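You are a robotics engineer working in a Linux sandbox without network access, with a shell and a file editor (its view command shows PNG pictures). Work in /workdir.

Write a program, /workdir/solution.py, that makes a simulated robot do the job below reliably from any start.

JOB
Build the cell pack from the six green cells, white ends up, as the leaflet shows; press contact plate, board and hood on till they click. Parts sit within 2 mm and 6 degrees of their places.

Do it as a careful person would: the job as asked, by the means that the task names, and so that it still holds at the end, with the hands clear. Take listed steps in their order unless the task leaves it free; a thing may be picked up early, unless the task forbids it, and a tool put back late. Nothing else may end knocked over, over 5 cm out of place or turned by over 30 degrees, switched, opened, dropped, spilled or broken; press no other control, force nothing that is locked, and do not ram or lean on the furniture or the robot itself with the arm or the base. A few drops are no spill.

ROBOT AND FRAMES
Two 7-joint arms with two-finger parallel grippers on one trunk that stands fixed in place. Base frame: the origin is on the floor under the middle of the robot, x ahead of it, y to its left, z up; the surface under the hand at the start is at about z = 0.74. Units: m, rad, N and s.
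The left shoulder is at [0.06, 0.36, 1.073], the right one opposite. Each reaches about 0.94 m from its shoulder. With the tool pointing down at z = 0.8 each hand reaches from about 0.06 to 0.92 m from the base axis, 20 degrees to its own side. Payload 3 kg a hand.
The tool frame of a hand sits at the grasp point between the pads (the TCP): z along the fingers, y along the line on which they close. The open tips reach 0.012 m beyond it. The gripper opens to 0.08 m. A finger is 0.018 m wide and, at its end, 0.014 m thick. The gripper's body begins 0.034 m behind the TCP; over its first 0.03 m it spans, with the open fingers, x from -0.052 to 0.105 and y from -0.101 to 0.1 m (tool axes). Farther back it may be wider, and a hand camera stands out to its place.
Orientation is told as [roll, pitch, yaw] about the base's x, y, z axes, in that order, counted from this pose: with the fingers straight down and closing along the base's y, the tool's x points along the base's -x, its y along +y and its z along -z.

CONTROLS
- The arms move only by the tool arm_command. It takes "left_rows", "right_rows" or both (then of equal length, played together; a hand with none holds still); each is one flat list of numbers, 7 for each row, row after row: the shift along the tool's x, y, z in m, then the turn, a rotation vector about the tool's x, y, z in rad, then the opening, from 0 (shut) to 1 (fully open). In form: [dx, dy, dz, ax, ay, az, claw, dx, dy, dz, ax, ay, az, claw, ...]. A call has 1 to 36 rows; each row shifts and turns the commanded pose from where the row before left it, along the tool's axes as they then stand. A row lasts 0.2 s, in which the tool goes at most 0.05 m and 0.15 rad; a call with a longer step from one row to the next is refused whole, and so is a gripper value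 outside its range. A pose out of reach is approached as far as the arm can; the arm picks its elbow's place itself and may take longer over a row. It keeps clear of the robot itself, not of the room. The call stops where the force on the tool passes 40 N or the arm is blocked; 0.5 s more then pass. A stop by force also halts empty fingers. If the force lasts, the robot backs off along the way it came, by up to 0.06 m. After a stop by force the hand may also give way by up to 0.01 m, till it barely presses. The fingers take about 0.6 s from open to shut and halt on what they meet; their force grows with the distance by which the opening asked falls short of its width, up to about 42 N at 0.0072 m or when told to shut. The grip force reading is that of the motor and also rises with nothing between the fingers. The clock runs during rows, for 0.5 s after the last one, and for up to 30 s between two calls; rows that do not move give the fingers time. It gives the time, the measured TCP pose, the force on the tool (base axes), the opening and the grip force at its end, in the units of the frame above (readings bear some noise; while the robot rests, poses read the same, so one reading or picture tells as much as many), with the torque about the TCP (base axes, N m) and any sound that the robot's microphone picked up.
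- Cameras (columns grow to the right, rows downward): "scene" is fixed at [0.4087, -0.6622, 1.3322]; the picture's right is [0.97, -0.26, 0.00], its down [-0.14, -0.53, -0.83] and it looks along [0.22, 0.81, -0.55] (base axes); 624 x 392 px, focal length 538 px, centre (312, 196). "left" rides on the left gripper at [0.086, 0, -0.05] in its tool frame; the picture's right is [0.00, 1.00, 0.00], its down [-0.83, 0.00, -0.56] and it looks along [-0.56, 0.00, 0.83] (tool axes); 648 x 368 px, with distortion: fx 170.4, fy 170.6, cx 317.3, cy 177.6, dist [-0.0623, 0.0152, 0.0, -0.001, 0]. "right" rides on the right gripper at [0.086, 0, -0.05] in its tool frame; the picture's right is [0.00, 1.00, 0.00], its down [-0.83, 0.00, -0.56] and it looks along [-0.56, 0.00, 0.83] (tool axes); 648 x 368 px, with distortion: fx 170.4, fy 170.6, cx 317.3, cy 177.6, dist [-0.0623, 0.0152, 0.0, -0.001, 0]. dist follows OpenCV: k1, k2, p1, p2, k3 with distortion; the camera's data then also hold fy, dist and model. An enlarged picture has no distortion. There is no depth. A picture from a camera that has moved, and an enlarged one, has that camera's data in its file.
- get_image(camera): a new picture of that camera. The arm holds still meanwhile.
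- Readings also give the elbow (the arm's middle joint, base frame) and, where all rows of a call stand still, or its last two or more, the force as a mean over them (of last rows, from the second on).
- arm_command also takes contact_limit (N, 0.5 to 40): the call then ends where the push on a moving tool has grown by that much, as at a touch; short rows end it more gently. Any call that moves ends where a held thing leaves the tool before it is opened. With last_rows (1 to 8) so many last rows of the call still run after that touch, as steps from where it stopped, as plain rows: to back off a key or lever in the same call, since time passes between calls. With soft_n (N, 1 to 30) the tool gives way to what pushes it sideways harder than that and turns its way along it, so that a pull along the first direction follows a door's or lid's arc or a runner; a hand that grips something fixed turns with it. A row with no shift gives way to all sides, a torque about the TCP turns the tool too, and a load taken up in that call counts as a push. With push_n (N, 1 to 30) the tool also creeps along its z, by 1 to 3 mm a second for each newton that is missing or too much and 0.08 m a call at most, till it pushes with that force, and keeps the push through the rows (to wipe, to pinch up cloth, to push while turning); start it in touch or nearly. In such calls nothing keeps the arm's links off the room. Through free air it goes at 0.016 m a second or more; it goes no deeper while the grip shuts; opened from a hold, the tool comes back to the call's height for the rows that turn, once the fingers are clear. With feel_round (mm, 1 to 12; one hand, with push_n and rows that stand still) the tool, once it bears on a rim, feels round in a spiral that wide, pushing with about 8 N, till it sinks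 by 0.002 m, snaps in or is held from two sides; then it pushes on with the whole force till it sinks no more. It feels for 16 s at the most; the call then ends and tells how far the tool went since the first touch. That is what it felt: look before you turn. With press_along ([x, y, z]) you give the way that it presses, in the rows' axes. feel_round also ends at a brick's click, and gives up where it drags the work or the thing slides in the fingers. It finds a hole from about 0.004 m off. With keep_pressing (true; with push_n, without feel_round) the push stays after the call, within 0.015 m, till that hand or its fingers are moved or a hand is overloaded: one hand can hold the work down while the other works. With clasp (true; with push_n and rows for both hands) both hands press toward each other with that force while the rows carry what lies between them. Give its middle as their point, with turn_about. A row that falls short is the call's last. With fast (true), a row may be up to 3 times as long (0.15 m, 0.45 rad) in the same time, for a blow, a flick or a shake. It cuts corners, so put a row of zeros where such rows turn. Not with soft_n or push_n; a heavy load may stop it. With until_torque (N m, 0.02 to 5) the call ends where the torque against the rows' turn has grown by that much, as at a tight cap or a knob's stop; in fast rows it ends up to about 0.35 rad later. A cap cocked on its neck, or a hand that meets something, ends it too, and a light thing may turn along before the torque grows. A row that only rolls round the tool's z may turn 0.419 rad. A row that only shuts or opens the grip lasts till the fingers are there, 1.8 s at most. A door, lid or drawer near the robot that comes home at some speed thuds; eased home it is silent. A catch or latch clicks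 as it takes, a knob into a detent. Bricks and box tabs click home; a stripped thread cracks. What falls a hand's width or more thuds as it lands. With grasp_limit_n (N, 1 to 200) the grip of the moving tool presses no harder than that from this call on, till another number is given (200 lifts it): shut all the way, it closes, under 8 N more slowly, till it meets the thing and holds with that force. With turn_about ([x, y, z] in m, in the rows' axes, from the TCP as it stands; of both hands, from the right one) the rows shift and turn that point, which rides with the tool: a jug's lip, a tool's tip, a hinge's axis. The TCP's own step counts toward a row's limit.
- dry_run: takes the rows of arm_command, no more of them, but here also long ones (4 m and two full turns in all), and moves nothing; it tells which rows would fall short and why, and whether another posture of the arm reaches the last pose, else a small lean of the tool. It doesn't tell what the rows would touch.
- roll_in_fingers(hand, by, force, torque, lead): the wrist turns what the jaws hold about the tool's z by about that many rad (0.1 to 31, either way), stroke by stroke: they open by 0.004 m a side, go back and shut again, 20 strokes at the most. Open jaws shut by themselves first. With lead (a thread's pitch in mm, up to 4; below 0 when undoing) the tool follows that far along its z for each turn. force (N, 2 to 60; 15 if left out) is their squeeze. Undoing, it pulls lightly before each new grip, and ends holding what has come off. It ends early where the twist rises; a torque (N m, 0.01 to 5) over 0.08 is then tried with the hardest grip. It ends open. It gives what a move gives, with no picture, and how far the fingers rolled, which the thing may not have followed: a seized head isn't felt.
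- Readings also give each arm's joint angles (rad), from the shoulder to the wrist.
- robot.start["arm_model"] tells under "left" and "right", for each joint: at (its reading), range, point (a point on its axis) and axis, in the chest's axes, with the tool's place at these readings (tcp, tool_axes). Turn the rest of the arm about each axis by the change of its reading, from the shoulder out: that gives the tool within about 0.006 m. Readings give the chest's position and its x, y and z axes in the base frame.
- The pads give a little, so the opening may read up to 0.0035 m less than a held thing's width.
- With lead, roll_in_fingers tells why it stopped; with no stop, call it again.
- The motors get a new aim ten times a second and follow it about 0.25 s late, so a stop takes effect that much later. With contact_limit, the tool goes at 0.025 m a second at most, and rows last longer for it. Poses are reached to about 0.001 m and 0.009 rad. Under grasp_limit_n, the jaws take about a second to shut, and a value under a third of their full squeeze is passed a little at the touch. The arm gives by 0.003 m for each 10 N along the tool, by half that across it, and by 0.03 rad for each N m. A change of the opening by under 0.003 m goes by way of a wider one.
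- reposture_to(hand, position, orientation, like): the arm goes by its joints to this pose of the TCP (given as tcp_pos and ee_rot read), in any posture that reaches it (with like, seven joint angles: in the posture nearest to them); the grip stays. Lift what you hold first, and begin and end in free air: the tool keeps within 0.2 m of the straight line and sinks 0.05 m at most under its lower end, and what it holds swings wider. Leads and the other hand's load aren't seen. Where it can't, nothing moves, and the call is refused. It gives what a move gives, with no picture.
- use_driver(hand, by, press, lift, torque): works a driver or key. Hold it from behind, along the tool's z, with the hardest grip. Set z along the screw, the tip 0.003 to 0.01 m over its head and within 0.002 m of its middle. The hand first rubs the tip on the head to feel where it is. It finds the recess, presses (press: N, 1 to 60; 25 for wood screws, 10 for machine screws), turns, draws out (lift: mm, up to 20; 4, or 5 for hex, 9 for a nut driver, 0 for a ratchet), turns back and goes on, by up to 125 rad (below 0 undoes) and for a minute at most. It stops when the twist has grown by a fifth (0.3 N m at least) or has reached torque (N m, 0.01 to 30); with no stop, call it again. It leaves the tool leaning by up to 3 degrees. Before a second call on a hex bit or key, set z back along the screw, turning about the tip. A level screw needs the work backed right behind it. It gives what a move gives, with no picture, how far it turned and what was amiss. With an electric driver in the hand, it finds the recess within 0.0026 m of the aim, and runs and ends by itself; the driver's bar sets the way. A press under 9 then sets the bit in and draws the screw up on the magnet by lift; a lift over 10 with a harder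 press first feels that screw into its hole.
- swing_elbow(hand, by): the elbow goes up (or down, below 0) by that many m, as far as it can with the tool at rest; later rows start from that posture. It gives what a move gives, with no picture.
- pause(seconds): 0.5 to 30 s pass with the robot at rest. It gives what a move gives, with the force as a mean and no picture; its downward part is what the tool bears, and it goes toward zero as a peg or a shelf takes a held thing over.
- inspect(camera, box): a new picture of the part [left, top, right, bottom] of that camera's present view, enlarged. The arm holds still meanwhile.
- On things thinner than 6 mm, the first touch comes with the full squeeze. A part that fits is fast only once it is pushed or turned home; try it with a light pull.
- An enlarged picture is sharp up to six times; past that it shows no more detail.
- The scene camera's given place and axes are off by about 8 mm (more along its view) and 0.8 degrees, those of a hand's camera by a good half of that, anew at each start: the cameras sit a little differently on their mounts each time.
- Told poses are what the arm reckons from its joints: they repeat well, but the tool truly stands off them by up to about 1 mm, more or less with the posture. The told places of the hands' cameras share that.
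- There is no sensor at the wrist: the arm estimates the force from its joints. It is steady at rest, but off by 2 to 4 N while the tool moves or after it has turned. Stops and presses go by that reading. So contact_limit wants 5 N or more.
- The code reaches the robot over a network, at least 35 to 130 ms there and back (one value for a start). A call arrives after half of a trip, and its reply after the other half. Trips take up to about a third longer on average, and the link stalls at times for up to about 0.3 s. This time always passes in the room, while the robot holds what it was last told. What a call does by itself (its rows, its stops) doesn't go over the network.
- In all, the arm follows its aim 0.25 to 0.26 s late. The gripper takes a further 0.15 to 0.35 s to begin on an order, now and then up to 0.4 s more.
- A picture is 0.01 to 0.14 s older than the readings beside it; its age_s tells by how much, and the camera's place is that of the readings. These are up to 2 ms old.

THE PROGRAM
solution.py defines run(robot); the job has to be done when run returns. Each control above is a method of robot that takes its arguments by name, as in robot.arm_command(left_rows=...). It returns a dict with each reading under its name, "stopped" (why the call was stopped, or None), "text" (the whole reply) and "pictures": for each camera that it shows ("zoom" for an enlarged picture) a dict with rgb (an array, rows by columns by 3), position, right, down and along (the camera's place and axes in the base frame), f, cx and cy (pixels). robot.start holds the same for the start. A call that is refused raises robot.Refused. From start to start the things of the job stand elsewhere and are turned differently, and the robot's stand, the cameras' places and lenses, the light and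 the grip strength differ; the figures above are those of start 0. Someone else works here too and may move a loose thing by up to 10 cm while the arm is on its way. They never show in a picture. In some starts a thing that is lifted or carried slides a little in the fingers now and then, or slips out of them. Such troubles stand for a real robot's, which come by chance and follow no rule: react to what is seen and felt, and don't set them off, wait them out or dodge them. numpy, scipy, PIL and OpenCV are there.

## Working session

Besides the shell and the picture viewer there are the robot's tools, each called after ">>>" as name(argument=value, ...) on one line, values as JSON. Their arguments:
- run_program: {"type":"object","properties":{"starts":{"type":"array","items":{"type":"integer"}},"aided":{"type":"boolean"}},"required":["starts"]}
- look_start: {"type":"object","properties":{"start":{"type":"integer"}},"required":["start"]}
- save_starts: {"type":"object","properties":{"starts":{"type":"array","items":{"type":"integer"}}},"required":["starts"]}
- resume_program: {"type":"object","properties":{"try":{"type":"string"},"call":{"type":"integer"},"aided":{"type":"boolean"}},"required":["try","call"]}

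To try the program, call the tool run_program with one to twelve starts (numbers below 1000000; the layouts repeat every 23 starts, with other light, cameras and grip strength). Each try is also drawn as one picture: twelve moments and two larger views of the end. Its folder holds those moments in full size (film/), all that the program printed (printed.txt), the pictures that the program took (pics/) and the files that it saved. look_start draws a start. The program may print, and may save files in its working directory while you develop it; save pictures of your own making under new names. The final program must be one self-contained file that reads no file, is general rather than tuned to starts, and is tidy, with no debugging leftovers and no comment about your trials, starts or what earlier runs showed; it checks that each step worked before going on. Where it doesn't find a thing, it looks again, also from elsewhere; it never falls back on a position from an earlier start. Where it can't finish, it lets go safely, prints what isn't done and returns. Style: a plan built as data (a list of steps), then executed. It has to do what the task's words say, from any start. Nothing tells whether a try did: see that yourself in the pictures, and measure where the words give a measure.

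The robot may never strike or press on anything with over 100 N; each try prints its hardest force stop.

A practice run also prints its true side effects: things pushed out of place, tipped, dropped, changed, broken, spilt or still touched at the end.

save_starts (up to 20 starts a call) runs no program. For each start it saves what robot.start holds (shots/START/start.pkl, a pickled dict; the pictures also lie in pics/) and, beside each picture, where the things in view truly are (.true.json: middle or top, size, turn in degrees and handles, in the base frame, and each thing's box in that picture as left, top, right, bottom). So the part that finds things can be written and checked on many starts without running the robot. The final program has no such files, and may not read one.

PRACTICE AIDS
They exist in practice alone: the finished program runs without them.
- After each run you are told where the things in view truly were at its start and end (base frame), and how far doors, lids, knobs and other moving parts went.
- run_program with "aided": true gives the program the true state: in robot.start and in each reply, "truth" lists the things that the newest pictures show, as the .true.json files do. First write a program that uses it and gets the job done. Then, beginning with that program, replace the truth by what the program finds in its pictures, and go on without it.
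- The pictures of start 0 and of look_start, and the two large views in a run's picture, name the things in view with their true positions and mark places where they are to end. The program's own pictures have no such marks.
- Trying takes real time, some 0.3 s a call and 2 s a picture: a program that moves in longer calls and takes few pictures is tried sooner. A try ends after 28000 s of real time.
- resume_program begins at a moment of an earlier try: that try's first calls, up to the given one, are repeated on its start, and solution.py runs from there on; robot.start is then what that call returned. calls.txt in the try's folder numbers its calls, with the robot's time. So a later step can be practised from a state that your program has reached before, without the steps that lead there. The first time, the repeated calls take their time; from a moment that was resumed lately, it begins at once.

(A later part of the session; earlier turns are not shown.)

```bash
cd /workdir && cat src/20_arm.py
```

```text
# ---------------------------------------------------------------- arms

FULL_OPENING = 80 * MM
CAMERA_MOUNT = pose([0.086, 0.0, -0.05], np.array([[0, -0.8269, -0.5623], [1, 0, 0], [0, -0.5623, 0.8269]]))
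ELBOW_RADIUS, WRIST_RADIUS = 0.105, 0.075


class Joints:
    """An arm's chain of joints, to foresee where its elbow and wrist go."""

    def __init__(self, model, chest):
        self.at, self.axes = np.array(model["at"]), unit(np.array(model["axis"]))
        self.points = np.add(model["point"], chest)
        self.tool = pose(np.add(model["tcp"], chest), np.transpose(model["tool_axes"]))
        self.low, self.high = np.transpose(model["range"])
        self.straight = self.at * [0, 1, 0, 1, 0, 1, 0]

    def chain(self, angles):
        """The tool's pose, and each joint's point and axis."""
        moved, points, axes = np.eye(4), [], []
        for point, axis, angle in zip(self.points, self.axes, angles - self.at):
            points.append(apply(moved, point))
            axes.append(moved[:3, :3] @ axis)
            moved = moved @ pose(point, turn(axis * angle)) @ pose(-point)
        return moved @ self.tool, np.array(points), np.array(axes)

    def follow(self, angles, poses, wall):
        """The angles after the tool has gone through the poses; None if it can't, or if the arm would near the wall."""
        angles = np.array(angles)
        tool, points, axes = self.chain(angles)
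        limits = np.maximum(wall - np.array([ELBOW_RADIUS, WRIST_RADIUS]), points[3:5, 1] + 2 * MM)
        for goal in poses:
            for _ in range(12):
                error = np.r_[goal[:3, 3] - tool[:3, 3], np.cross(tool[:3, :3].T, goal[:3, :3].T).sum(axis=0) / 2]
                if np.abs(error).max() < 1.5 * MM:
                    break
                rates = np.c_[np.cross(axes, tool[:3, 3] - points), axes]
                angles += rates @ np.linalg.solve(rates.T @ rates + 1e-4 * np.eye(6), error)
                tool, points, axes = self.chain(angles)
            else:
                return None
            if np.any((angles < self.low) | (angles > self.high)) or np.any(points[3:5, 1] > limits):
                return None
        return angles


class Arm:
    """One arm with its gripper. It keeps track of the commanded pose, from which rows count."""

    def __init__(self, robot, side):
        self.robot, self.side = robot, side
        self.sign = 1 if side == "left" else -1
        self.joints = Joints(robot.start["arm_model"][side], robot.start["chest position"])
        self.shoulder = self.joints.points[0]
        self.rest = pose([0.38, 0.33 * self.sign, 0.96], tool_axes(-0.4 * self.sign))
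        self.lens = robot.start["pictures"][side]
        self.mount = CAMERA_MOUNT
        self.wall = math.inf
        self.clicks = 0
        self.read(robot.start)
        self.aim, self.opening = self.pose, self.width

    def read(self, reply):
        self.stopped = reply.get("stopped")
        axes = Rotation.from_euler("xyz", reply[self.side + "_ee_rot"]).as_matrix() @ TOOL_DOWN
        self.pose = pose(reply[self.side + "_tcp_pos"], axes)
        self.angles = np.array(reply[self.side + "_joint angles"])
        self.width = reply[self.side + "_gripper_width"]
        self.force = np.array(reply[self.side + "_force"])
        self.clicks += len(re.findall(r"heard:.*(snap|click)", reply.get("text", "")))

    def bearing(self, place):
        return math.atan2(place[1] - self.shoulder[1], place[0] - self.shoulder[0])

    def lean_and_yaw(self, p):
        """The yaw is unwrapped about the middle of the wrist's range."""
        lean, yaw = lean_and_yaw(p[:3, :3] @ TOOL_DOWN)
        middle = self.bearing(p[:3, 3]) - self.sign * math.pi / 4
        return lean, middle + wrap(yaw - middle)

    def between(self, a, b, step=0.045, swing=0.14):
        """Poses from a (left out) to b; the wrist turns the way that its range allows."""
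        (lean_a, yaw_a), (lean_b, yaw_b) = self.lean_and_yaw(a), self.lean_and_yaw(b)
        angle = abs(yaw_b - yaw_a) + np.linalg.norm(lean_b - lean_a)
        count = max(1, math.ceil(apart(a, b) / step), math.ceil(angle / swing))
        return [pose(a[:3, 3] + s * (b[:3, 3] - a[:3, 3]),
                     turn(lean_a + s * (lean_b - lean_a)) @ tool_axes(yaw_a + s * (yaw_b - yaw_a)))
                for s in np.arange(1, count + 1) / count]

    def along(self, waypoints, **pace):
        return [waypoints[0]] + [p for a, b in zip(waypoints, waypoints[1:]) for p in self.between(a, b, **pace)]

    def stretch(self, p):
        """The wrist's distance from the shoulder."""
        back = p[:3, 3] - 0.207 * p[:3, 2] - self.shoulder
        along = back @ p[:3, 2]
        return math.hypot(along, np.linalg.norm(back - along * p[:3, 2]) - 0.088)

    def reaches(self, p):
        """A quick test by the arm's length, the range of the wrist and the other hand's resting place."""
        twist = self.lean_and_yaw(p)[1] - self.bearing(p[:3, 3]) + self.sign * math.pi / 4
        from_other = np.linalg.norm(p[:2, 3] - self.rest[:2, 3] * [1, -1])
        return self.stretch(p) < 0.708 and abs(twist) < 2.65 and from_other > 0.24

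    def posture(self, p):
        """The joint angles at this pose for an arm that isn't wound up, or None."""
        start = self.joints.straight
        return self.joints.follow(start, self.between(self.joints.chain(start)[0], p, 0.08, 0.3), self.wall)

    def can_follow(self, waypoints, angles):
        return angles is not None and self.joints.follow(angles, self.along(waypoints, swing=0.2), self.wall) is not None

    def unwind(self):
        """The shoulder's joints creep against each other as the hand goes about; this sets them back."""
        like = self.posture(self.aim)
        if like is not None:
            orientation = Rotation.from_matrix(self.aim[:3, :3] @ TOOL_DOWN).as_euler("xyz")
            self.read(self.robot.reposture_to(hand=self.side, position=self.aim[:3, 3].tolist(),
                                              orientation=orientation.tolist(), like=like.tolist()))
            self.aim = self.pose

    def rows(self, poses):
        flat = []
        for a, b in zip(poses, poses[1:]):
            change = inverse(a) @ b
            flat += [*change[:3, 3], *turn_vector(change[:3, :3]), np.clip(self.opening / FULL_OPENING, 0, 1)]
        return {self.side + "_rows": [float(value) for value in flat]}

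    def move(self, *waypoints, step=0.045, swing=0.14, **options):
        """Goes through the waypoints. Returns why the arm stopped early, or None."""
        poses = self.along([self.aim, *waypoints], step=step, swing=swing)
        for first in range(0, len(poses) - 1, 36):
            part = poses[first:first + 37]
            self.read(self.robot.arm_command(**self.rows(part), **options))
            self.aim = part[-1]
            if not self.stopped and "push_n" not in options and not close(self.aim, self.pose, 9 * MM, 0.04):
                self.stopped = "the arm fell short"
            if self.stopped or "push_n" in options:
                self.aim = self.pose
                break
        return self.stopped

    def go(self, *waypoints, **options):
        """A move that should meet nothing."""
        if self.move(*waypoints, **options):
            raise Trouble(f"the {self.side} hand did not get where it should ({self.stopped.split(';')[0]})")

    def settle(self, goal, point=(0, 0, 0), within=0.35 * MM):
        """Goes to a pose in free air, and on till this point of the tool is over its place. Gives the aim's offset."""
        offset = np.zeros(3)
        self.go(goal, goal, step=0.02)
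        for _ in range(3):
            error = (apply(goal, point) - apply(self.pose, point)) * [1, 1, 0.4]
            if np.linalg.norm(error) < within:
                break
            offset += 0.8 * error
            self.go(shifted(goal, offset + 2 * MM * Z), shifted(goal, offset), shifted(goal, offset))
        return offset

    def grip(self, opening, **options):
        self.opening = opening
        self.move(self.aim, **options)
        return self.width

    def look(self, points=None):
        """A picture enlarged on these points, or of the camera's whole field."""
        limits = np.array(self.lens["rgb"].shape[1::-1])
        box = np.r_[0, 0, limits]
        if points is not None:
            local = apply(inverse(self.pose @ self.mount), points)
            flat = np.clip(local[:, :2] / np.maximum(local[:, 2:], 0.01), -2.2, 2.2)
            square = (flat ** 2).sum(axis=1, keepdims=True)
            k1, k2 = self.lens["dist"][:2]
            pixels = flat * (1 + k1 * square + k2 * square ** 2) * self.lens["f"] + [self.lens["cx"], self.lens["cy"]]
            half = np.minimum(np.maximum(np.ptp(pixels, axis=0) / 2, limits / 12), limits / 2)
            middle = np.clip((pixels.min(axis=0) + pixels.max(axis=0)) / 2, half, limits - half)
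            box = np.r_[middle - half, middle + half]
        picture = self.robot.inspect(camera=self.side, box=[round(float(v)) for v in box])["pictures"]["zoom"]
        return View(picture, self.pose @ self.mount, self.pose, self.width)

    def lookouts(self):
        places = {"left": ((0.48, 0.12, 0.1), (0.52, 0.31, -0.1)), "right": ((0.52, 0.0, 0.0), (0.46, -0.2, 0.35))}
        return [pose([x, y, 1.1], tool_axes(yaw, -0.08)) for x, y, yaw in places[self.side]]

    def overlook(self):
        """Two pictures of the table this side of the fingers: its far part, and all of it."""
        fields = ([[-0.7, -0.47, 1], [0.7, 0.32, 1]], [[-1.4, -1.2, 1], [1.4, 0.32, 1]])
        return [self.look(apply(self.pose @ self.mount, corners)) for corners in fields]
```

```bash
cd /workdir && cat src/30_vision.py
```

```text
# ---------------------------------------------------------------- seeing

@functools.cache
def finger_solids(opening_mm):
    half = opening_mm / 2
    fingers = []
    for s in BOTH:
        fingers.append(block(9, 7.2, -7, 12, y=s * (half + 7.2)))
        fingers.append(Solid(rectangle(9, 3.5, -6, y=s * (half + 11)), rectangle(10.5, 8, -24, y=s * (half + 18.5)),
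                             rectangle(10.5, 8, -35, y=s * (half + 18.5))))
    return fingers


def hand_solids(opening):
    """Fingers, body, camera and wrist in the tool's frame."""
    return finger_solids(round(opening / MM)) + HAND_BODY


HAND_BODY = [
    Solid(rectangle(13, 93, -34), rectangle(21, 101, -48), rectangle(32, 103, -110)),
    Solid(rectangle(4, 17, -48, x=88), rectangle(20, 17, -72, x=92), rectangle(10, 17, -110, x=40)),
    block(16, 21, -95, -46, x=-37),
    rod(50, -280, -105, corners=12),
]


def sample(image, pixels):
    return cv2.remap(image, pixels.astype(np.float32), None, cv2.INTER_LINEAR)


class View:
    """An undistorted picture with the pose of its camera and of the hand that carries it."""

    def __init__(self, picture, camera, hand, opening):
        self.rgb = picture["rgb"].astype(np.float32)
        self.f, self.centre = picture["f"], np.array([picture["cx"], picture["cy"]])
        self.size = np.array(self.rgb.shape[1::-1])
        self.camera, self.hand = camera, hand
        self.screens = hand_solids(opening)[:5]
        self.slope_maps = {}

    @property
    def eye(self):
        return self.camera[:3, 3]

    def project(self, points):
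        local = (points - self.eye) @ self.camera[:3, :3]
        return self.centre + self.f * local[..., :2] / np.maximum(local[..., 2:], 1e-6)

    def scale(self, point):
        """Pixels to the metre at this point."""
        return self.f / max((point - self.eye) @ self.camera[:3, 2], 0.02)

    def frames(self, points, border=3):
        pixels = self.project(points)
        return np.all((pixels > border) & (pixels < self.size - 1 - border), axis=-1)

    def sees(self, points, others=()):
        """Which of the points lie in the picture, hidden neither by the hand nor by the other things."""
        seen = self.frames(points)
        rays = unit(points - self.eye)
        screens = [(self.hand, self.screens, 1.5 * MM)]
        for thing in others:
            if np.any(np.linalg.norm(np.cross(rays, thing.middle - self.eye), axis=1) < thing.shape.radius):
                screens.append((thing.pose, thing.shape.solids, 1 * MM))
        for frame, solids, grown in screens:
            if seen.any():
                back = inverse(frame)
                eye, local = apply(back, self.eye), apply(back, points[seen])
                seen[seen] = np.min([solid.crossing(eye, local, grown) for solid in solids], axis=0) > 1
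        return seen

    def unexplained(self, things):
        """A mask of the pixels that none of the things covers."""
        mask = np.ones(self.rgb.shape[:2], np.uint8)
        for thing in things:
            for solid in thing.shape.solids:
                pixels = np.clip(self.project(apply(thing.pose, solid.corners)), -1e4, 1e4)
                cv2.fillConvexPoly(mask, cv2.convexHull(pixels.round().astype(np.int32)), 0)
        return cv2.erode(mask, np.ones((5, 5), np.uint8))

    def slopes(self, blur):
        """Steps of red, green and blue along columns and along rows, and the brightness round each pixel."""
        level = int(np.clip(round(2 * math.log2(max(blur, 1.0))), 0, 8))
        if level not in self.slope_maps:
            sigma = 2 ** (level / 2)
            soft = cv2.GaussianBlur(self.rgb, (0, 0), sigma)
            span = 2 * round(3 * sigma) + 1
            self.slope_maps[level] = [1.25 * math.hypot(sigma, 1) * cv2.Sobel(soft, -1, *order, ksize=1)
                                      for order in ((1, 0), (0, 1))] + [cv2.blur(soft, (span, span))]
        return self.slope_maps[level]

    def contrast(self, pixels, normals, looks, blur, around):
        """How strongly the pixels (edges, trials, 2) show the expected edges, against the brightness around."""
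        across, down, level = map(sample, self.slopes(blur), (pixels, pixels, around))
        normals, looks = normals.astype(np.float32)[:, None], looks.astype(np.float32)
        steps = -(across * normals[..., :1] + down * normals[..., 1:]) / (level + 10)
        return (steps @ looks[:, :3, None])[..., 0] + looks[:, 3:] * np.abs(steps[..., 1])

    def outline(self, shape, where, index):
        """These edge samples' places in the room, their pixels and the outward direction there."""
        points = apply(where, shape.at[index])
        pixels = self.project(points)
        way, out = (self.project(points + 0.1 * MM * v[index] @ where[:3, :3].T) - pixels
                    for v in (shape.way, shape.out))
        normals = unit(way[:, ::-1] * [1, -1])
        return points, pixels, normals * np.where((normals * out).sum(axis=1) < 0, -1, 1)[:, None]

    def edges(self, shape, where, others=()):
        """The index and the outline of the edge samples that show in this picture."""
        index = shape.shown(apply(inverse(where), self.eye))
        index = index[self.sees(apply(where, shape.at[index]), others)]
        return index, *self.outline(shape, where, index)

    def misses(self, shape, where, others, reach):
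        """Pairs each edge sample with the picture's edge within reach of it.

        Gives the samples' index and place, the direction in the room in which the picture's edge lies off,
        how far it does (m) and a weight, which is 0 where no edge shows."""
        index, points, pixels, normals = self.edges(shape, where, others)
        if not len(index):
            return index, points, points, np.zeros(0), np.zeros(0)
        span = max(2.5, reach * self.scale(points.mean(axis=0)))
        steps = np.linspace(-span, span, 21)
        trials = pixels[:, None] + steps[:, None] * normals[:, None]
        strength = self.contrast(trials, normals, shape.look[index], span / 6, pixels[:, None])
        before, here, after = strength[:, :-2], strength[:, 1:-1], strength[:, 2:]
        merit = np.where((here >= before) & (here > after), np.clip(here - 0.08, 0, None), 0)
        best = np.arange(len(index)), (np.sqrt(merit) * (1.2 - (steps[1:-1] / span) ** 2)).argmax(axis=1)
        bend = np.minimum(before[best] - 2 * here[best] + after[best], -1e-9)
        nudge = np.clip(0.5 * (before[best] - after[best]) / bend, -0.5, 0.5)
        offset = steps[1:-1][best[1]] + nudge * (steps[1] - steps[0])
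        depth = (points - self.eye) @ self.camera[:3, 2]
        slope = np.c_[normals * self.f, -(normals * (pixels - self.centre)).sum(axis=1)] / depth[:, None]
        return (index, points, unit(slope) @ self.camera[:3, :3].T, offset / np.linalg.norm(slope, axis=1),
                np.clip(merit[best] / 0.12, 0, 1))


def levers(points, directions, frame):
    """How far the points go along the directions for shifts along and turns about the frame's axes."""
    return np.c_[directions @ frame[:3, :3], np.cross(points - frame[:3, 3], directions) @ frame[:3, :3]]


def nudge(frame, change):
    """The motion in the room for a small shift along and turn about the frame's axes."""
    return frame @ pose(change[:3], turn(change[3:])) @ inverse(frame)


def robust_step(rates, misses, weights, spread, freedom, so_far):
    """Least squares that discounts misses beyond the spread; each unknown is held near 0 by its freedom."""
    step = np.zeros(rates.shape[1])
    hold = (2 * spread / np.maximum(freedom, 1e-9)) ** 2
    for _ in range(4):
        trust = weights / (1 + ((misses - rates @ step) / spread) ** 2) ** 2
        step = np.linalg.solve(rates.T * trust @ rates + np.diag(hold), rates.T @ (trust * misses) - hold * so_far)
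    return step


LEVEL = np.array([0.02, 0.02, 0, 0, 0, 0.5])
FREE = np.array([0.02, 0.02, 0.02, 0.5, 0.5, 0.5])
NEAR = (2, 1.5, 1.1, 0.8, 0.6)
FAR = (9, 7, 5, 3, *NEAR)


def fit(shape, views, where, freedom=LEVEL, others=(), axes=np.eye(3), reaches=NEAR):
    """Moves the part till its edges lie on the pictures' edges; freedom counts along and about the axes."""
    so_far = np.zeros(6)
    for reach in reaches:
        frame = pose(apply(where, shape.middle), axes)
        found = [view.misses(shape, where, others, reach * MM) for view in views]
        _, points, directions, misses, weights = map(np.concatenate, zip(*found))
        pixel = 1 / max(view.scale(frame[:3, 3]) for view in views)
        rates = levers(points, directions, frame)
        if shape.is_round:
            spin = where[:3, 2] @ axes
            rates[:, 3:] -= np.outer(rates[:, 3:] @ spin, spin)
        step = robust_step(rates, misses, weights, max(0.6 * reach * MM, pixel), freedom, so_far)
        so_far += step
        where = nudge(frame, step) @ where
    return where


def support(shape, view, where, others=(), slack=0.5 * MM):
    """For each edge sample that should show: its index and how well the picture bears it out (0 to 1)."""
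    slack = max(slack, 1.2 / view.scale(where[:3, 3]))
    index, _, _, misses, weights = view.misses(shape, where, others, 1.5 * slack)
    return index, weights * (np.abs(misses) < slack)


def agreement(shape, views, where, others=(), slack=1 * MM):
    """The share of the thing's outline and of its marks that the pictures bear out; little if few edges show."""
    index, borne = map(np.concatenate, zip(*(support(shape, view, where, others, slack) for view in views)))
    weights = np.where(shape.is_mark[index], 1.5, 1)
    return (weights * borne).sum() / max(weights.sum(), 50)


def fit_mount(thing, sightings, mount):
    """Finds how the camera sits on the hand, from a thing that stands level and where each view alone places it.

    Gives the mount, the thing's pose and the usual miss of an edge in the worst view."""
    shape, planes = thing.shape, []
    for view, where in sightings:
        index, _, directions, misses, weights = view.misses(shape, where, (), 0.8 * MM)
        points = apply(inverse(view.camera), apply(where, shape.at[index]) + directions * misses[:, None])
        normals = unit(np.cross(np.cross(points, directions @ view.camera[:3, :3]), points))
        planes.append((view.hand, shape.at[index][weights > 0.5], normals[weights > 0.5]))

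    def changed(change):
        return mount @ pose(change[:3], turn(change[3:6])), thing.pose @ pose(change[6:9], turn(change[9:]))

    def misses_by_view(change):
        camera, where = changed(change)
        return [(apply(inverse(hand @ camera) @ where, at) * normals).sum(axis=1) for hand, at, normals in planes]

    freedom = np.r_[[5 * MM] * 3, [0.01] * 3, 0.05, 0.05, 1e-5, 1e-4, 1e-4, 0.5]
    best = least_squares(lambda c: np.r_[np.arcsinh(np.concatenate(misses_by_view(c)) / (0.5 * MM)), c / freedom],
                         np.zeros(12), x_scale=freedom).x
    return *changed(best), max(np.median(np.abs(misses)) for misses in misses_by_view(best))
```

```bash
cd /workdir && cat src/40_find.py src/50_room.py
```

```text
# ---------------------------------------------------------------- finding

def scores(shape, masks, where, shifts, blur):
    """How clearly the thing's edges show, shifted by each of the shifts; masks holds each view's free pixels."""
    total, count = np.zeros(len(shifts)), np.zeros(len(shifts))
    for view, mask in masks.items():
        index = shape.shown(apply(inverse(where), view.eye))
        index = index[::max(1, len(index) // 40)]
        points, _, normals = view.outline(shape, where, index)
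        trials = view.project(points[:, None] + shifts)
        free = sample(mask, trials)
        contrast = view.contrast(trials, normals, shape.look[index], blur * view.scale(where[:3, 3]), trials)
        total += (np.clip(contrast / 0.25, -0.5, 1) * free).mean(axis=0)
        count += free.mean(axis=0)
    return total / (count + 0.3)


def level_grid(half, step):
    count = round(half / step)
    x, y = np.mgrid[-count:count + 1, -count:count + 1].reshape(2, -1) * step
    return np.c_[x, y, np.zeros(len(x))]


def best_views(views, point, radius=0.0):
    """Of the views from each place, the most enlarged one that frames a ball round the point, or else the point."""
    best = {}
    for view in sorted(views, key=lambda view: (bool(view.frames(point, radius * view.scale(point))), view.f)):
        if view.frames(point):
            best[tuple(view.eye.round(2))] = view
    return list(best.values())


def upright(shape, z):
    period = 15 if shape.is_round else 180 if shape in STOCK else 360
    return [pose(z * Z, turn(yaw * Z)) for yaw in np.radians(range(0, period, 15))]


def lying(shape, z):
    """The ways in which a tall part may lie on a side, its middle over the origin."""
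    sides = [(Y, shape.half[0])] + ([] if shape.is_round else [(X, shape.half[1])])
    return [pose((z + half) * Z, turn(yaw * Z) @ turn(math.pi / 2 * axis)) @ pose(-shape.middle)
            for axis, half in sides for yaw in np.radians(range(0, 360, 10))]


class Search:
    """Looks for one shape in some views, leaving out what the other things cover."""

    def __init__(self, shape, views, others=(), slack=2.5 * MM):
        self.shape, self.others, self.slack = shape, others, slack
        self.masks = {view: view.unexplained(others) for view in views}
        self.step = float(np.clip(0.12 * shape.radius, 6 * MM, 20 * MM))

    def views_of(self, point, radius):
        views = list(self.masks)
        return views if self.shape.radius > 0.15 else best_views(views, point, radius)

    def best_of(self, attitudes, centre, half, step):
        """Each place of a level grid round the centre, with its best score and the attitude that gives it."""
        shifts = level_grid(half, step)
        views = self.views_of(apply(attitudes[0], self.shape.middle) + centre, max(half, self.shape.radius) / 2)
        masks = {view: self.masks[view] for view in views}
        table = np.array([scores(self.shape, masks, shifted(a, centre), shifts, 0.55 * step) for a in attitudes])
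        return centre + shifts, table.max(axis=0), table.argmax(axis=0)

    def seeds(self, attitudes, centre, half, count):
        tiles = [self.best_of(attitudes[::2], centre + tile, min(half, 0.07), self.step)
                 for tile in level_grid(half, 0.14)]
        places, values, _ = map(np.concatenate, zip(*tiles))
        values[np.abs(places - centre).max(axis=1) > half + self.step] = 0
        for _ in range(count):
            if values.max() > 0.12:
                place = places[values.argmax()]
                values[np.linalg.norm(places - place, axis=1) < 3 * self.step] = 0
                yield place

    def settled(self, where):
        """Fits the thing from this pose on. Gives how well it then agrees, and its pose."""
        views = self.views_of(apply(where, self.shape.middle), self.shape.radius / 2)
        if not views:
            return 0.0, where
        reaches = np.geomspace(max(0.5 * self.step, 4 * MM), 0.7 * self.slack, 5) / MM
        level = fit(self.shape, views, where, LEVEL, self.others, reaches=reaches)
        results = [(agreement(self.shape, views, level, self.others, self.slack), level)]
        if len(views) > 1 and self.shape in PARTS and 0.15 < results[0][0] < 0.95:
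            free = fit(self.shape, views, level, FREE, self.others, reaches=[8, 7, 6, *reaches])
            if (apply(free, self.shape.corners) - apply(level, self.shape.corners))[:, 2].max() > 1.3 * self.slack:
                results.append((agreement(self.shape, views, free, self.others, self.slack) - 0.04, free))
        return max(results, key=lambda result: result[0])

    def near(self, attitudes, centre, half, count=4):
        """The likeliest poses within half of the centre (its height aside), best first, with their agreement."""
        found = []
        for seed in self.seeds(attitudes, centre * [1, 1, 0], half, count):
            places, values, which = self.best_of(attitudes, seed, 1.35 * self.step, self.step / 3)
            found.append(self.settled(shifted(attitudes[which[values.argmax()]], places[values.argmax()])))
        return sorted(found, key=lambda result: -result[0])


TABLE_HEIGHT = 0.74
FOUND = 0.6
STOCK = {LEAFLET: 1, CELL: 6, DEAD_CELL: 4, STAND: 1, HOOD: 1, TRAY: 1, BOARD: 1, PLATE: 1, REST: 1}


class Bench:
    """What stands where on the work mat. The pack is the tray with all that has been put on it."""

    def __init__(self, level=TABLE_HEIGHT):
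        self.level, self.mat, self.things = level, None, []
        self.stock, self.pack_shape = dict(STOCK), TRAY

    def all(self, shape):
        return [thing for thing in self.things if thing.shape is shape]

    def one(self, shape):
        if not self.all(shape):
            raise Trouble(f"no {shape.name} is in sight")
        return self.all(shape)[0]

    @property
    def pack(self):
        return self.one(self.pack_shape)

    def but(self, *left_out):
        return [thing for thing in self.things if thing not in left_out]

    def lacking(self, shape):
        return self.stock[shape] - len(self.all(shape))

    def join(self, part, seat):
        """Counts the part as a piece of the pack from now on."""
        pack = self.pack
        self.things = self.but(part)
        self.stock[part.shape] -= 1
        self.stock[pack.shape] = 0
        self.pack_shape = pack.shape = pack.shape.joined(part.shape, seat)
        self.stock = {pack.shape: 1, **self.stock}

    def has_left(self, thing, views):
        """Whether the views show the thing's place, and no such thing there."""
        views = best_views(views, thing.middle, thing.shape.radius / 2)
        borne = [support(thing.shape, view, thing.pose, self.but(thing), 3 * MM)[1] for view in views]
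        return any(len(values) > 60 for values in borne) and np.concatenate(borne).mean() < 0.55

    def add_found(self, shape, views, attitudes, centre, half):
        search = Search(shape, views, self.things, slack=(5 if shape is LEAFLET else 2.5) * MM)
        for score, where in search.near(attitudes, centre, half, 2 * self.lacking(shape) + 4):
            thing = Thing(shape, where)
            points = np.vstack([thing.cloud, thing.middle])
            solid = [other for other in self.things if {other.shape, shape} != {STAND, DEAD_CELL}]
            if score > FOUND and self.lacking(shape) and all(other.distance(points) > -5 * MM for other in solid):
                self.things = [*self.things, thing]

    def find_mat(self, views):
        found = Search(MAT, views, slack=8 * MM).near([pose(self.level * Z)], 0.7 * X, 0.28)
        if not found or found[0][0] < 0.3:
            raise Trouble("the work mat is not in sight")
        self.mat = Thing(MAT, found[0][1])

    def find(self, views, shapes, attitudes=upright):
        for shape in shapes:
            if self.lacking(shape):
                ways = [pose(self.level * Z)] if shape is LEAFLET else attitudes(shape, self.level)
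                self.add_found(shape, views, ways, self.mat.pose[:3, 3] - 0.05 * X, 0.42)

    def loose_shapes(self):
        return [shape for shape in self.stock if shape in (*PARTS, self.pack_shape)]

    def update(self, views):
        """Forgets the things that have left their places, and looks for those that are missing."""
        gone = [thing for thing in self.but(*self.all(LEAFLET)) if self.has_left(thing, views)]
        wanted = [*self.loose_shapes(), *(thing.shape for thing in gone)]
        self.things = self.but(*gone)
        self.find(views, [shape for shape in self.stock if shape in wanted or not self.all(shape)])


# ---------------------------------------------------------------- keeping clear

WALL_GAP = 55 * MM
TRAVEL_HEIGHT = 0.145
CARRY_GAP = 12 * MM


def corners_of(solids):
    return np.vstack([solid.corners for solid in solids])


class Room:
    """The things that a hand has to keep clear of, with the table and the wall at the mat's left."""

    def __init__(self, bench, *left_out):
        self.level = bench.level
        self.wall = bench.mat.pose[1, 3] + MAT.half[1] + WALL_GAP
        self.things = bench.but(*left_out)
        self.cloud = np.vstack([np.zeros((0, 3))] + [thing.cloud for thing in self.things])

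    def clearance(self, hand, solids):
        """How far the solids, given in the hand's frame, are from the things and the wall; 30 mm at the most."""
        corners, local = corners_of(solids), apply(inverse(hand), self.cloud)
        gaps = [30 * MM, self.wall - apply(hand, corners)[:, 1].max()]
        local = local[np.all((local > corners.min(axis=0) - 30 * MM) & (local < corners.max(axis=0) + 30 * MM), axis=1)]
        return min(gaps + [solid.distance(local).min() for solid in solids if len(local)])

    def over_table(self, hand, solids):
        return apply(hand, corners_of(solids))[:, 2].min() - self.level

    def route(self, arm, goal):
        """Waypoints that lift the empty hand over the things, take it round the leaflet and lower it to the goal."""
        height = max(self.level + TRAVEL_HEIGHT, min(arm.aim[2, 3], goal[2, 3]))
        a, b = (at_height(p, max(p[2, 3], height)) for p in (arm.aim, goal))
        solids = hand_solids(FULL_OPENING)
        best, best_gap = None, -math.inf
        for limits in ((2, 2), (0.76, 2), (2, self.wall - 0.15), (0.72, self.wall - 0.15), (0.6, self.wall - 0.2)):
            route = [a, *(shifted(p, np.minimum(0, [*limits, 2] - p[:3, 3])) for p in (a, b)), b]
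            gap = min(self.clearance(p, solids) for p in arm.along(route, step=0.03, swing=0.25))
            if gap > best_gap + 2 * MM:
                best, best_gap = route, gap
            if gap > 20 * MM:
                break
        route = [arm.aim, *best, goal]
        return [p for before, p in zip(route, route[1:]) if not close(before, p, 0.1 * MM, 0.001)] + [goal]

    def low_path(self, arm, start, end, solids):
        """A path for a loaded hand, just clear of all, so that a part that slips doesn't fall far. None if blocked."""
        away = pose(start[:3, 3] + 0.3 * (end[:3, 3] - start[:3, 3]), start[:3, :3])
        poses, heights = arm.along([start, away, end], step=0.02, swing=0.12), []
        for hand in poses:
            lowest = hand[2, 3] - self.over_table(hand, solids) + CARRY_GAP
            best, best_gap = None, -math.inf
            for z in lowest + np.arange(0, 0.13, 0.01):
                gap = self.clearance(at_height(hand, z), solids)
                if gap > best_gap + 1 * MM:
                    best, best_gap = z, gap
                if gap >= CARRY_GAP:
                    break
            if best_gap < 3 * MM:
                return None
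            heights.append(best)
        heights[0], heights[-1] = max(heights[0], start[2, 3]), max(heights[-1], end[2, 3])
        steps = np.abs(np.arange(len(poses))[:, None] - np.arange(len(poses)))
        eased = (np.array(heights) - 0.025 * np.maximum(steps - 1, 0)).max(axis=1)
        return [at_height(hand, z) for hand, z in zip(poses, eased)] + [end]

    def space_at(self, places, above=0.0):
        """The level distance of each place from the things that rise above that height."""
        cloud = np.vstack([self.cloud[self.cloud[:, 2] > self.level + above], [9, 9, 9]])
        return cKDTree(cloud[:, :2]).query(places[:, :2])[0]
```

```bash
cd /workdir && cat src/60_look.py src/70_carry.py
```

```text
# ---------------------------------------------------------------- looking about

# Places of the camera round a thing: direction (degrees), distance, height, the hand's pitch and its turn aside.
ORBIT = ((-80, 0.08, 0.16, 0, 0), (-40, 0.14, 0.13, 0, 20), (-10, 0.03, 0.19, 20, 0),
         (20, 0.1, 0.22, 0, 0), (40, 0.12, 0.12, -15, -20), (75, 0.08, 0.16, 0, 0))
TWO_SIDES = ((35, 0.11, 0.14, 0, 0), (-35, 0.11, 0.14, 0, 0), (25, 0.19, 0.16, 0, 0), (-25, 0.19, 0.16, 0, 0))


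class Looker:
    """Moves the empty hands about and keeps track of what is on the bench."""

    def __init__(self, robot):
        self.robot = robot
        self.arms = [Arm(robot, side) for side in ("left", "right")]
        self.bench = Bench()
        self.busy = self.arms[0]

    def travel(self, arm, goal):
        if self.bench.mat is None:
            return arm.go(at_height(arm.aim, max(arm.aim[2, 3], goal[2, 3])), goal, goal)
        room, straight = Room(self.bench), arm.posture(arm.aim)
        route = room.route(arm, goal)
        wound = straight is not None and np.abs(straight - arm.angles).max() > 0.3
        if wound or not arm.can_follow([arm.aim, *route], arm.angles):
            arm.go(at_height(arm.aim, max(arm.aim[2, 3], room.level + TRAVEL_HEIGHT + 0.02)))
            if room.clearance(arm.aim, hand_solids(arm.opening)) > 25 * MM:
                arm.unwind()
            route = room.route(arm, goal)
            if not arm.can_follow([arm.aim, *route], arm.angles):
                raise Trouble(f"the {arm.side} arm has no free way")
        return arm.go(*route)

    def park(self, arm):
        if not close(arm.aim, arm.rest, 0.01, 0.05):
            self.travel(arm, arm.rest)

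    def use(self, arm):
        """Gets the other arm out of this one's way."""
        for other in self.arms:
            if other is not arm:
                self.park(other)
        self.busy = arm

    def viewpoints(self, arm, thing, orbit):
        """Those poses of the orbit round the thing that are in reach and clear."""
        room, poses = Room(self.bench), []
        for direction, distance, height, pitch, aside in orbit:
            yaw = arm.bearing(thing.middle) + math.radians(direction) * arm.sign
            axes = tool_axes(yaw + math.radians(aside) * arm.sign, math.radians(pitch))
            hand = pose(thing.middle - distance * heading(yaw) + height * Z - axes @ arm.mount[:3, 3], axes)
            hand = at_height(hand, max(hand[2, 3], self.bench.level + 0.12, thing.box()[:, 2].max() + 0.04))
            if (arm.reaches(hand) and room.clearance(hand, hand_solids(FULL_OPENING)) > 20 * MM
                    and arm.posture(hand) is not None):
                poses.append(hand)
        return poses

    def view_round(self, arm, thing, margin=15 * MM):
        """Close views of the thing from two sides, as far as the arm can get them."""
        self.use(arm)
        views = []
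        for hand in self.viewpoints(arm, thing, TWO_SIDES)[:2]:
            self.travel(arm, hand)
            views.append(arm.look(thing.box(margin)))
        return views

    def examine(self, thing):
        """Measures how a thing lies, for it may lean on another."""
        arm = min(self.arms, key=lambda arm: np.linalg.norm(thing.middle - arm.shoulder) - 0.05 * (arm is self.busy))
        arm.opening = FULL_OPENING
        views = self.view_round(arm, thing)
        if len(views) > 1:
            score, where = Search(thing.shape, views, self.bench.but(thing), slack=1 * MM).settled(thing.pose)
            log('examine',thing.shape.name,ps(thing.pose),'->',ps(where),round(score,2))
            if score < 0.5:
                self.bench.things.remove(thing)
                raise Trouble(f"the {thing.shape.name} is not where it was")
            thing.pose = where

    def sight(self, arm, thing):
        """Corrects the thing's place by a picture from where the hand is."""
        views, others = [arm.look(thing.box())], self.bench.but(thing)
        fits = [fit(thing.shape, views, thing.pose, LEVEL, others, reaches=reaches) for reaches in (NEAR, FAR)]
        score, where = max(((agreement(thing.shape, views, p, others), p) for p in fits), key=lambda pair: pair[0])
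        log('sight',thing.shape.name,ps(where),'d',((where-thing.pose)[:2,3]*1000).round(2),'%.2f'%np.degrees(wrap(yaw_of(where)-yaw_of(thing.pose))),round(score,2))
        if score < 0.45:
            raise Trouble(f"the {thing.shape.name} is not where it was")
        thing.pose = where

    def check_surroundings(self, arm):
        """Someone may have moved a thing into the way."""
        views = [arm.look()]
        for thing in self.bench.things:
            near = np.linalg.norm(thing.middle - arm.pose[:3, 3]) < 0.3
            if near and thing.shape in self.bench.loose_shapes() and not thing.doubted:
                if self.bench.has_left(thing, views):
                    thing.doubted = True
                    raise Trouble(f"a {thing.shape.name} nearby seems to have moved")

    def calibrate_on(self, arm, thing):
        """Goes round the thing to find how the camera sits on the hand. Tells whether the views agreed."""
        sightings, attitude = [], shifted(thing.pose, -thing.pose[:3, 3] * [1, 1, 0])
        for hand in self.viewpoints(arm, thing, ORBIT):
            self.travel(arm, hand)
            views = [arm.look(thing.box(30 * MM))]
            found = Search(thing.shape, views, slack=1.5 * MM).near([attitude], thing.pose[:3, 3], 27 * MM, 2)
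            for _, where in found[:1]:
                where = fit(thing.shape, views, where, FREE, reaches=(4, 3, *NEAR))
                if agreement(thing.shape, views, where) > 0.55:
                    sightings.append((views[0], where))
        if len(sightings) < 5:
            log('cal few',len(sightings))
            return False
        mount, where, worst = fit_mount(thing, sightings, CAMERA_MOUNT)
        log('cal',arm.side,thing.shape.name,len(sightings),ms(mount),ps(where),'worst %.2f'%(worst/MM))
        if worst < 0.6 * MM:
            arm.mount = mount
        return worst < 0.6 * MM

    def calibrate(self, arm):
        self.use(arm)
        for lookout in arm.lookouts():
            self.travel(arm, lookout)
            views, rough = arm.overlook(), Bench()
            rough.find_mat(views)
            rough.update(views)
            self.bench, self.arms[0].wall = rough, Room(rough).wall
            parts = [thing for thing in rough.things if thing.shape in (HOOD, TRAY, CELL, PLATE)]
            parts.sort(key=lambda thing: (-len(self.viewpoints(arm, thing, ORBIT)), thing.shape is PLATE,
                                          np.linalg.norm(thing.middle - arm.shoulder)))
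            if any(self.calibrate_on(arm, thing) for thing in parts[:2]):
                return
        raise Trouble(f"the {arm.side} camera's views of a part don't agree")

    def tour(self):
        """Pictures of the whole mat from four places."""
        views = []
        for arm in sorted(self.arms, key=lambda arm: arm is not self.busy):
            self.use(arm)
            for lookout in arm.lookouts():
                self.travel(arm, lookout)
                views += arm.overlook()
        return views

    def survey(self):
        for arm in self.arms:
            if arm.mount is CAMERA_MOUNT:
                self.calibrate(arm)
        views, bench = self.tour(), Bench()
        bench.find_mat(views)
        bench.update(views)
        self.bench, self.arms[0].wall = bench, Room(bench).wall
        for t in bench.things: log('found',t.shape.name,ps(t.pose))


# ---------------------------------------------------------------- picking and carrying

@dataclass(frozen=True)
class Grip:
    """A way to hold a part: the hand's yaws (degrees), the finger tips' height over its foot and its width (mm)."""
    yaws: tuple
    tips: float
    width: float
    for_seating: bool = True

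    @property
    def opening(self):
        return min(FULL_OPENING, (self.width + 13) * MM)

    def hand(self, yaw, pitch):
        yaw, pitch = math.radians(yaw), math.radians(pitch)
        return pose((self.tips + 12 * math.cos(pitch) + 9 * abs(math.sin(pitch))) * MM * Z, tool_axes(yaw, pitch))


ALL_ROUND, ACROSS, LENGTHWISE = tuple(range(0, 360, 15)), (0, 180), (90, 270)
GRIPS = {
    CELL: [Grip(ALL_ROUND, 53.7, 18.2), Grip(ALL_ROUND, 44, 18.2, False), Grip(ALL_ROUND, 31, 18.2, False)],
    TRAY: [Grip(LENGTHWISE, 36, 27.8), Grip(LENGTHWISE, 48, 27.8)],
    PLATE: [Grip(ACROSS, 1.5, 45.2), Grip(LENGTHWISE, 1.5, 66.6)],
    BOARD: [Grip(LENGTHWISE, 3.5, 45)],
    HOOD: [Grip(ACROSS, 58, 49.9), Grip(LENGTHWISE, 58, 71.3), Grip(ACROSS, 46, 49.9, False),
           Grip(LENGTHWISE, 46, 71.3, False)],
}
PITCHES = (0, 12, -12, 24, -24, 32, -32, 40, -40, 50, 90, -90)
MOST_TILT = math.radians(53)


def tool_tilt(hand):
    return math.acos(np.clip(-hand[2, 2], -1, 1))


def way_out(hand):
    """Upward, as nearly as the flats of the fingers allow."""
    return unit(Z - hand[2, 1] * hand[:3, 1])


def turned(where, degrees):
    return [where @ pose(axes=turn(math.radians(angle) * Z)) for angle in degrees]


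@dataclass(eq=False)
class Move:
    """An arm's hold on a thing, with the thing's pose in the hand and the pose that it is bound for."""
    arm: Arm
    thing: Thing
    grip: Grip
    in_hand: np.ndarray
    cost: float
    goal: np.ndarray = None

    def hand(self, where):
        return where @ inverse(self.in_hand)

    def solids(self):
        return [*hand_solids(self.grip.width * MM), Solid(apply(self.in_hand, self.thing.shape.box(0)))]

    def over(self, gap):
        """The hand's pose with the finger tips that far over the thing's top."""
        hand = self.hand(self.thing.pose)
        depth = self.thing.box(0)[:, 2].max() - apply(hand, corners_of(finger_solids(0)))[:, 2].min()
        return shifted(hand, (depth + gap) * way_out(hand))


class Carrier(Looker):
    """Takes parts up and sets them down."""

    def __init__(self, robot):
        super().__init__(robot)
        self.held = None

    def takes(self, thing, room, seating):
        """The ways to take the thing up that are in reach and clear, the best first."""
        moves = []
        for rank, grip in enumerate(GRIPS[thing.shape]):
            solids = hand_solids(grip.opening)
            for yaw, pitch in itertools.product(grip.yaws, [0] * grip.for_seating if seating else PITCHES):
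                hand = thing.pose @ grip.hand(yaw, pitch)
                raised = max(0.0, 1.5 * MM - room.over_table(hand, solids))
                hand = shifted(hand, raised * way_out(hand))
                if tool_tilt(hand) > MOST_TILT or abs(hand[2, 1]) > 0.5 or raised > 7.5 * MM:
                    continue
                arms = [arm for arm in self.arms if arm.reaches(hand)]
                gap = room.clearance(hand, solids) if arms else 0
                if gap < 2 * MM or HAND_BODY[0].distance(apply(inverse(hand), thing.cloud)).min() < 2 * MM:
                    continue
                shallow = grip.for_seating and abs(pitch) > 20 and thing.shape in (CELL, HOOD)
                cost = (1.5 * tool_tilt(hand) + 3 * abs(hand[2, 1]) + 0.15 * rank + 0.4 * shallow
                        + 0.8 * max(0, 1 - gap / (14 * MM)) ** 2)
                for arm in arms:
                    effort = (0.08 * abs(arm.lean_and_yaw(hand)[1]) + 4 * max(0, arm.stretch(hand) - 0.66)
                              + 0.2 * (arm is not self.busy))
                    moves.append(Move(arm, thing, grip, inverse(hand) @ thing.pose, cost + effort))
        return sorted(moves, key=lambda move: move.cost)

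    def path(self, move, start, end):
        """The loaded hand's waypoints from the start to the end, or None."""
        lifted = shifted(start, CARRY_GAP * way_out(start))
        path = Room(self.bench, move.thing).low_path(move.arm, lifted, end, move.solids())
        return path and [lifted, *path]

    def plan(self, thing, goals, seating=False):
        """The best move that takes the thing to one of the goals (pairs of pose and cost), or None."""
        room = Room(self.bench, thing)
        for move in self.takes(thing, room, seating)[:24]:
            arm, start, solids = move.arm, move.hand(thing.pose), hand_solids(move.grip.opening)
            angles, ends = arm.posture(move.over(35 * MM)), []
            if not arm.can_follow([move.over(35 * MM), start], angles):
                continue
            for goal, cost in goals:
                end = move.hand(goal)
                if tool_tilt(end) < MOST_TILT and arm.reaches(end) and room.over_table(end, solids) > 0.5 * MM:
                    yaw = arm.lean_and_yaw(end)[1]
                    swing = 0.3 * abs(yaw) if seating else 0.1 * abs(yaw - arm.lean_and_yaw(start)[1])
                    cramped = 4 * max(0, arm.stretch(end) - 0.66, 0.36 - arm.stretch(end))
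                    ends.append((cost + swing + cramped, goal, end))
            for _, goal, end in sorted(ends, key=lambda entry: entry[0])[:5]:
                if room.clearance(end, solids) > 3 * MM:
                    path = self.path(move, start, end)
                    if path and arm.can_follow([move.over(35 * MM), start, *path], angles):
                        move.goal = goal
                        log('plan',thing.shape.name,arm.side,move.grip.tips,move.grip.width,'from',ps(start@pose(axes=TOOL_DOWN)),'to',ps(end@pose(axes=TOOL_DOWN)),'cost %.2f'%move.cost,'gap %.1f'%(room.clearance(start,solids)*1000))
                        return move
        return None

    def check_hold(self):
        move = self.held
        if abs(move.arm.width + 1 * MM - move.grip.width * MM) > 3 * MM:
            raise Trouble(f"the {move.thing.shape.name} is not between the fingers")

    def pick(self, move):
        arm, thing = move.arm, move.thing
        self.use(arm)
        arm.opening = move.grip.opening
        self.travel(arm, move.over(35 * MM))
        self.sight(arm, thing)
        self.check_surroundings(arm)
        offset = arm.settle(move.over(5 * MM), within=0.6 * MM)
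        hand = move.hand(thing.pose)
        if arm.move(*[shifted(hand, offset)] * 2, contact_limit=8) and apart(arm.pose, hand) > 2.5 * MM:
            raise Trouble(f"the fingers met something on their way to the {thing.shape.name}")
        self.held = move
        arm.grip(0)
        move.in_hand = inverse(arm.pose) @ thing.pose
        move.in_hand = shifted(move.in_hand, -apply(move.in_hand, thing.shape.middle) * Y)
        self.check_hold()

    def carry(self, end):
        move = self.held
        path = self.path(move, move.arm.aim, end)
        if not path or not move.arm.can_follow([move.arm.aim, *path], move.arm.angles):
            raise Trouble(f"there is no free way for the {move.thing.shape.name}")
        move.arm.go(*path, end, step=0.022, swing=0.125)
        self.check_hold()

    def sight_held(self):
        """Measures how the part sits in the fingers, where it may have slid."""
        move = self.held
        arm, shape = move.arm, move.thing.shape
        move.thing.pose = arm.pose @ move.in_hand
        views = [arm.look(move.thing.box())]
        freedom = np.array([0.02, 0.001, 0.02, 0.01, 0.4, 0.02])
        fits = [fit(shape, views, move.thing.pose, freedom, axes=arm.pose[:3, :3], reaches=r) for r in (NEAR, FAR)]
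        score, where = max(((agreement(shape, views, p, slack=0.5 * MM), p) for p in fits), key=lambda pair: pair[0])
        log('held',shape.name,ps(pose(axes=TOOL_DOWN)@move.in_hand),'->',ps(pose(axes=TOOL_DOWN)@inverse(arm.pose)@where),round(score,2))
        if score < 0.35:
            raise Trouble(f"the {shape.name} doesn't sit in the fingers as it should")
        move.thing.pose, move.in_hand = where, inverse(arm.pose) @ where

    def let_go(self, gap=13 * MM):
        """Opens the fingers and lifts them off the part."""
        move, self.held = self.held, None
        arm = move.arm
        arm.grip(min(FULL_OPENING, arm.width + gap))
        arm.go(shifted(arm.aim, 45 * MM * way_out(arm.aim)), step=0.02)

    def set_down(self):
        move = self.held
        hand = move.hand(move.goal)
        move.arm.go(shifted(hand, 6 * MM * Z), step=0.015)
        move.arm.move(shifted(hand, -6 * MM * Z), step=0.002, contact_limit=5)
        self.check_hold()
        move.thing.pose = at_height(move.arm.pose @ move.in_hand, move.goal[2, 3])
        move.thing.pose[:3, :3] = move.goal[:3, :3]
        self.let_go()

    def shift(self, move):
        """Takes a thing to another place on the mat."""
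        self.pick(move)
        self.carry(shifted(move.hand(move.goal), CARRY_GAP * Z))
        self.sight_held()
        self.set_down()

    def free_places(self, thing, near, pull):
        """Places on the mat with room for the thing and a hand, with their costs; pull draws them to a point."""
        middle, room = self.bench.mat.pose[:3, 3], Room(self.bench, thing)
        places = middle + level_grid(0.3, 0.02)
        space = np.minimum(room.space_at(places) + 0.05, room.space_at(places, 30 * MM))
        from_edge = places[:, 0] - (middle[0] - MAT.half[0])
        costs = (8 * np.maximum(0, 0.14 - space) + 4 * np.maximum(0, 0.14 - from_edge)
                 + pull * np.linalg.norm((places - near)[:, :2], axis=1))
        reach = np.min([np.linalg.norm((places - arm.shoulder)[:, :2], axis=1) for arm in self.arms], axis=0)
        costs[(reach > 0.72) | (reach < 0.42) | (room.space_at(places) < thing.shape.radius + 15 * MM)] = math.inf
        chosen = []
        while len(chosen) < 8 and costs.min() < math.inf:
            chosen.append((places[costs.argmin()], costs.min()))
            costs[np.linalg.norm(places - chosen[-1][0], axis=1) < 0.07] = math.inf
        return chosen

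    def standing_goals(self, thing, near, pull=1.0):
        return [(goal, cost) for place, cost in self.free_places(thing, near, pull)
                for goal in turned(pose(place), range(0, 360, 30))]

    def make_handy(self, thing):
        """Does what brings a thing nearer to an upright grasp: sets it down elsewhere, or moves what is in the way."""
        near = 0.5 * (thing.middle + 0.5 * X)
        move = self.plan(thing, self.standing_goals(thing, near))
        if move is None and tilt_of(thing.pose) > 1:
            move = self.plan(thing, self.lying_goals(thing, near))
        for other in sorted(self.bench.but(thing), key=lambda other: apart(other.pose, thing.pose)):
            if move is None and other.shape in PARTS and apart(other.pose, thing.pose) < 0.2:
                move = self.plan(other, self.standing_goals(other, 0.5 * (other.middle + 0.5 * X)))
        if move is None:
            raise Trouble(f"no hand can get at the {thing.shape.name}")
        self.shift(move)

    def lying_goals(self, thing, near):
        """Poses in which the thing lies on a side with its top toward the robot, ready to be stood up."""
        return [(shifted(way, place * [1, 1, 0]), cost) for place, cost in self.free_places(thing, near + 0.1 * X, 2.0)
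                for way in lying(thing.shape, self.bench.level) if way[0, 2] < -0.9]
```

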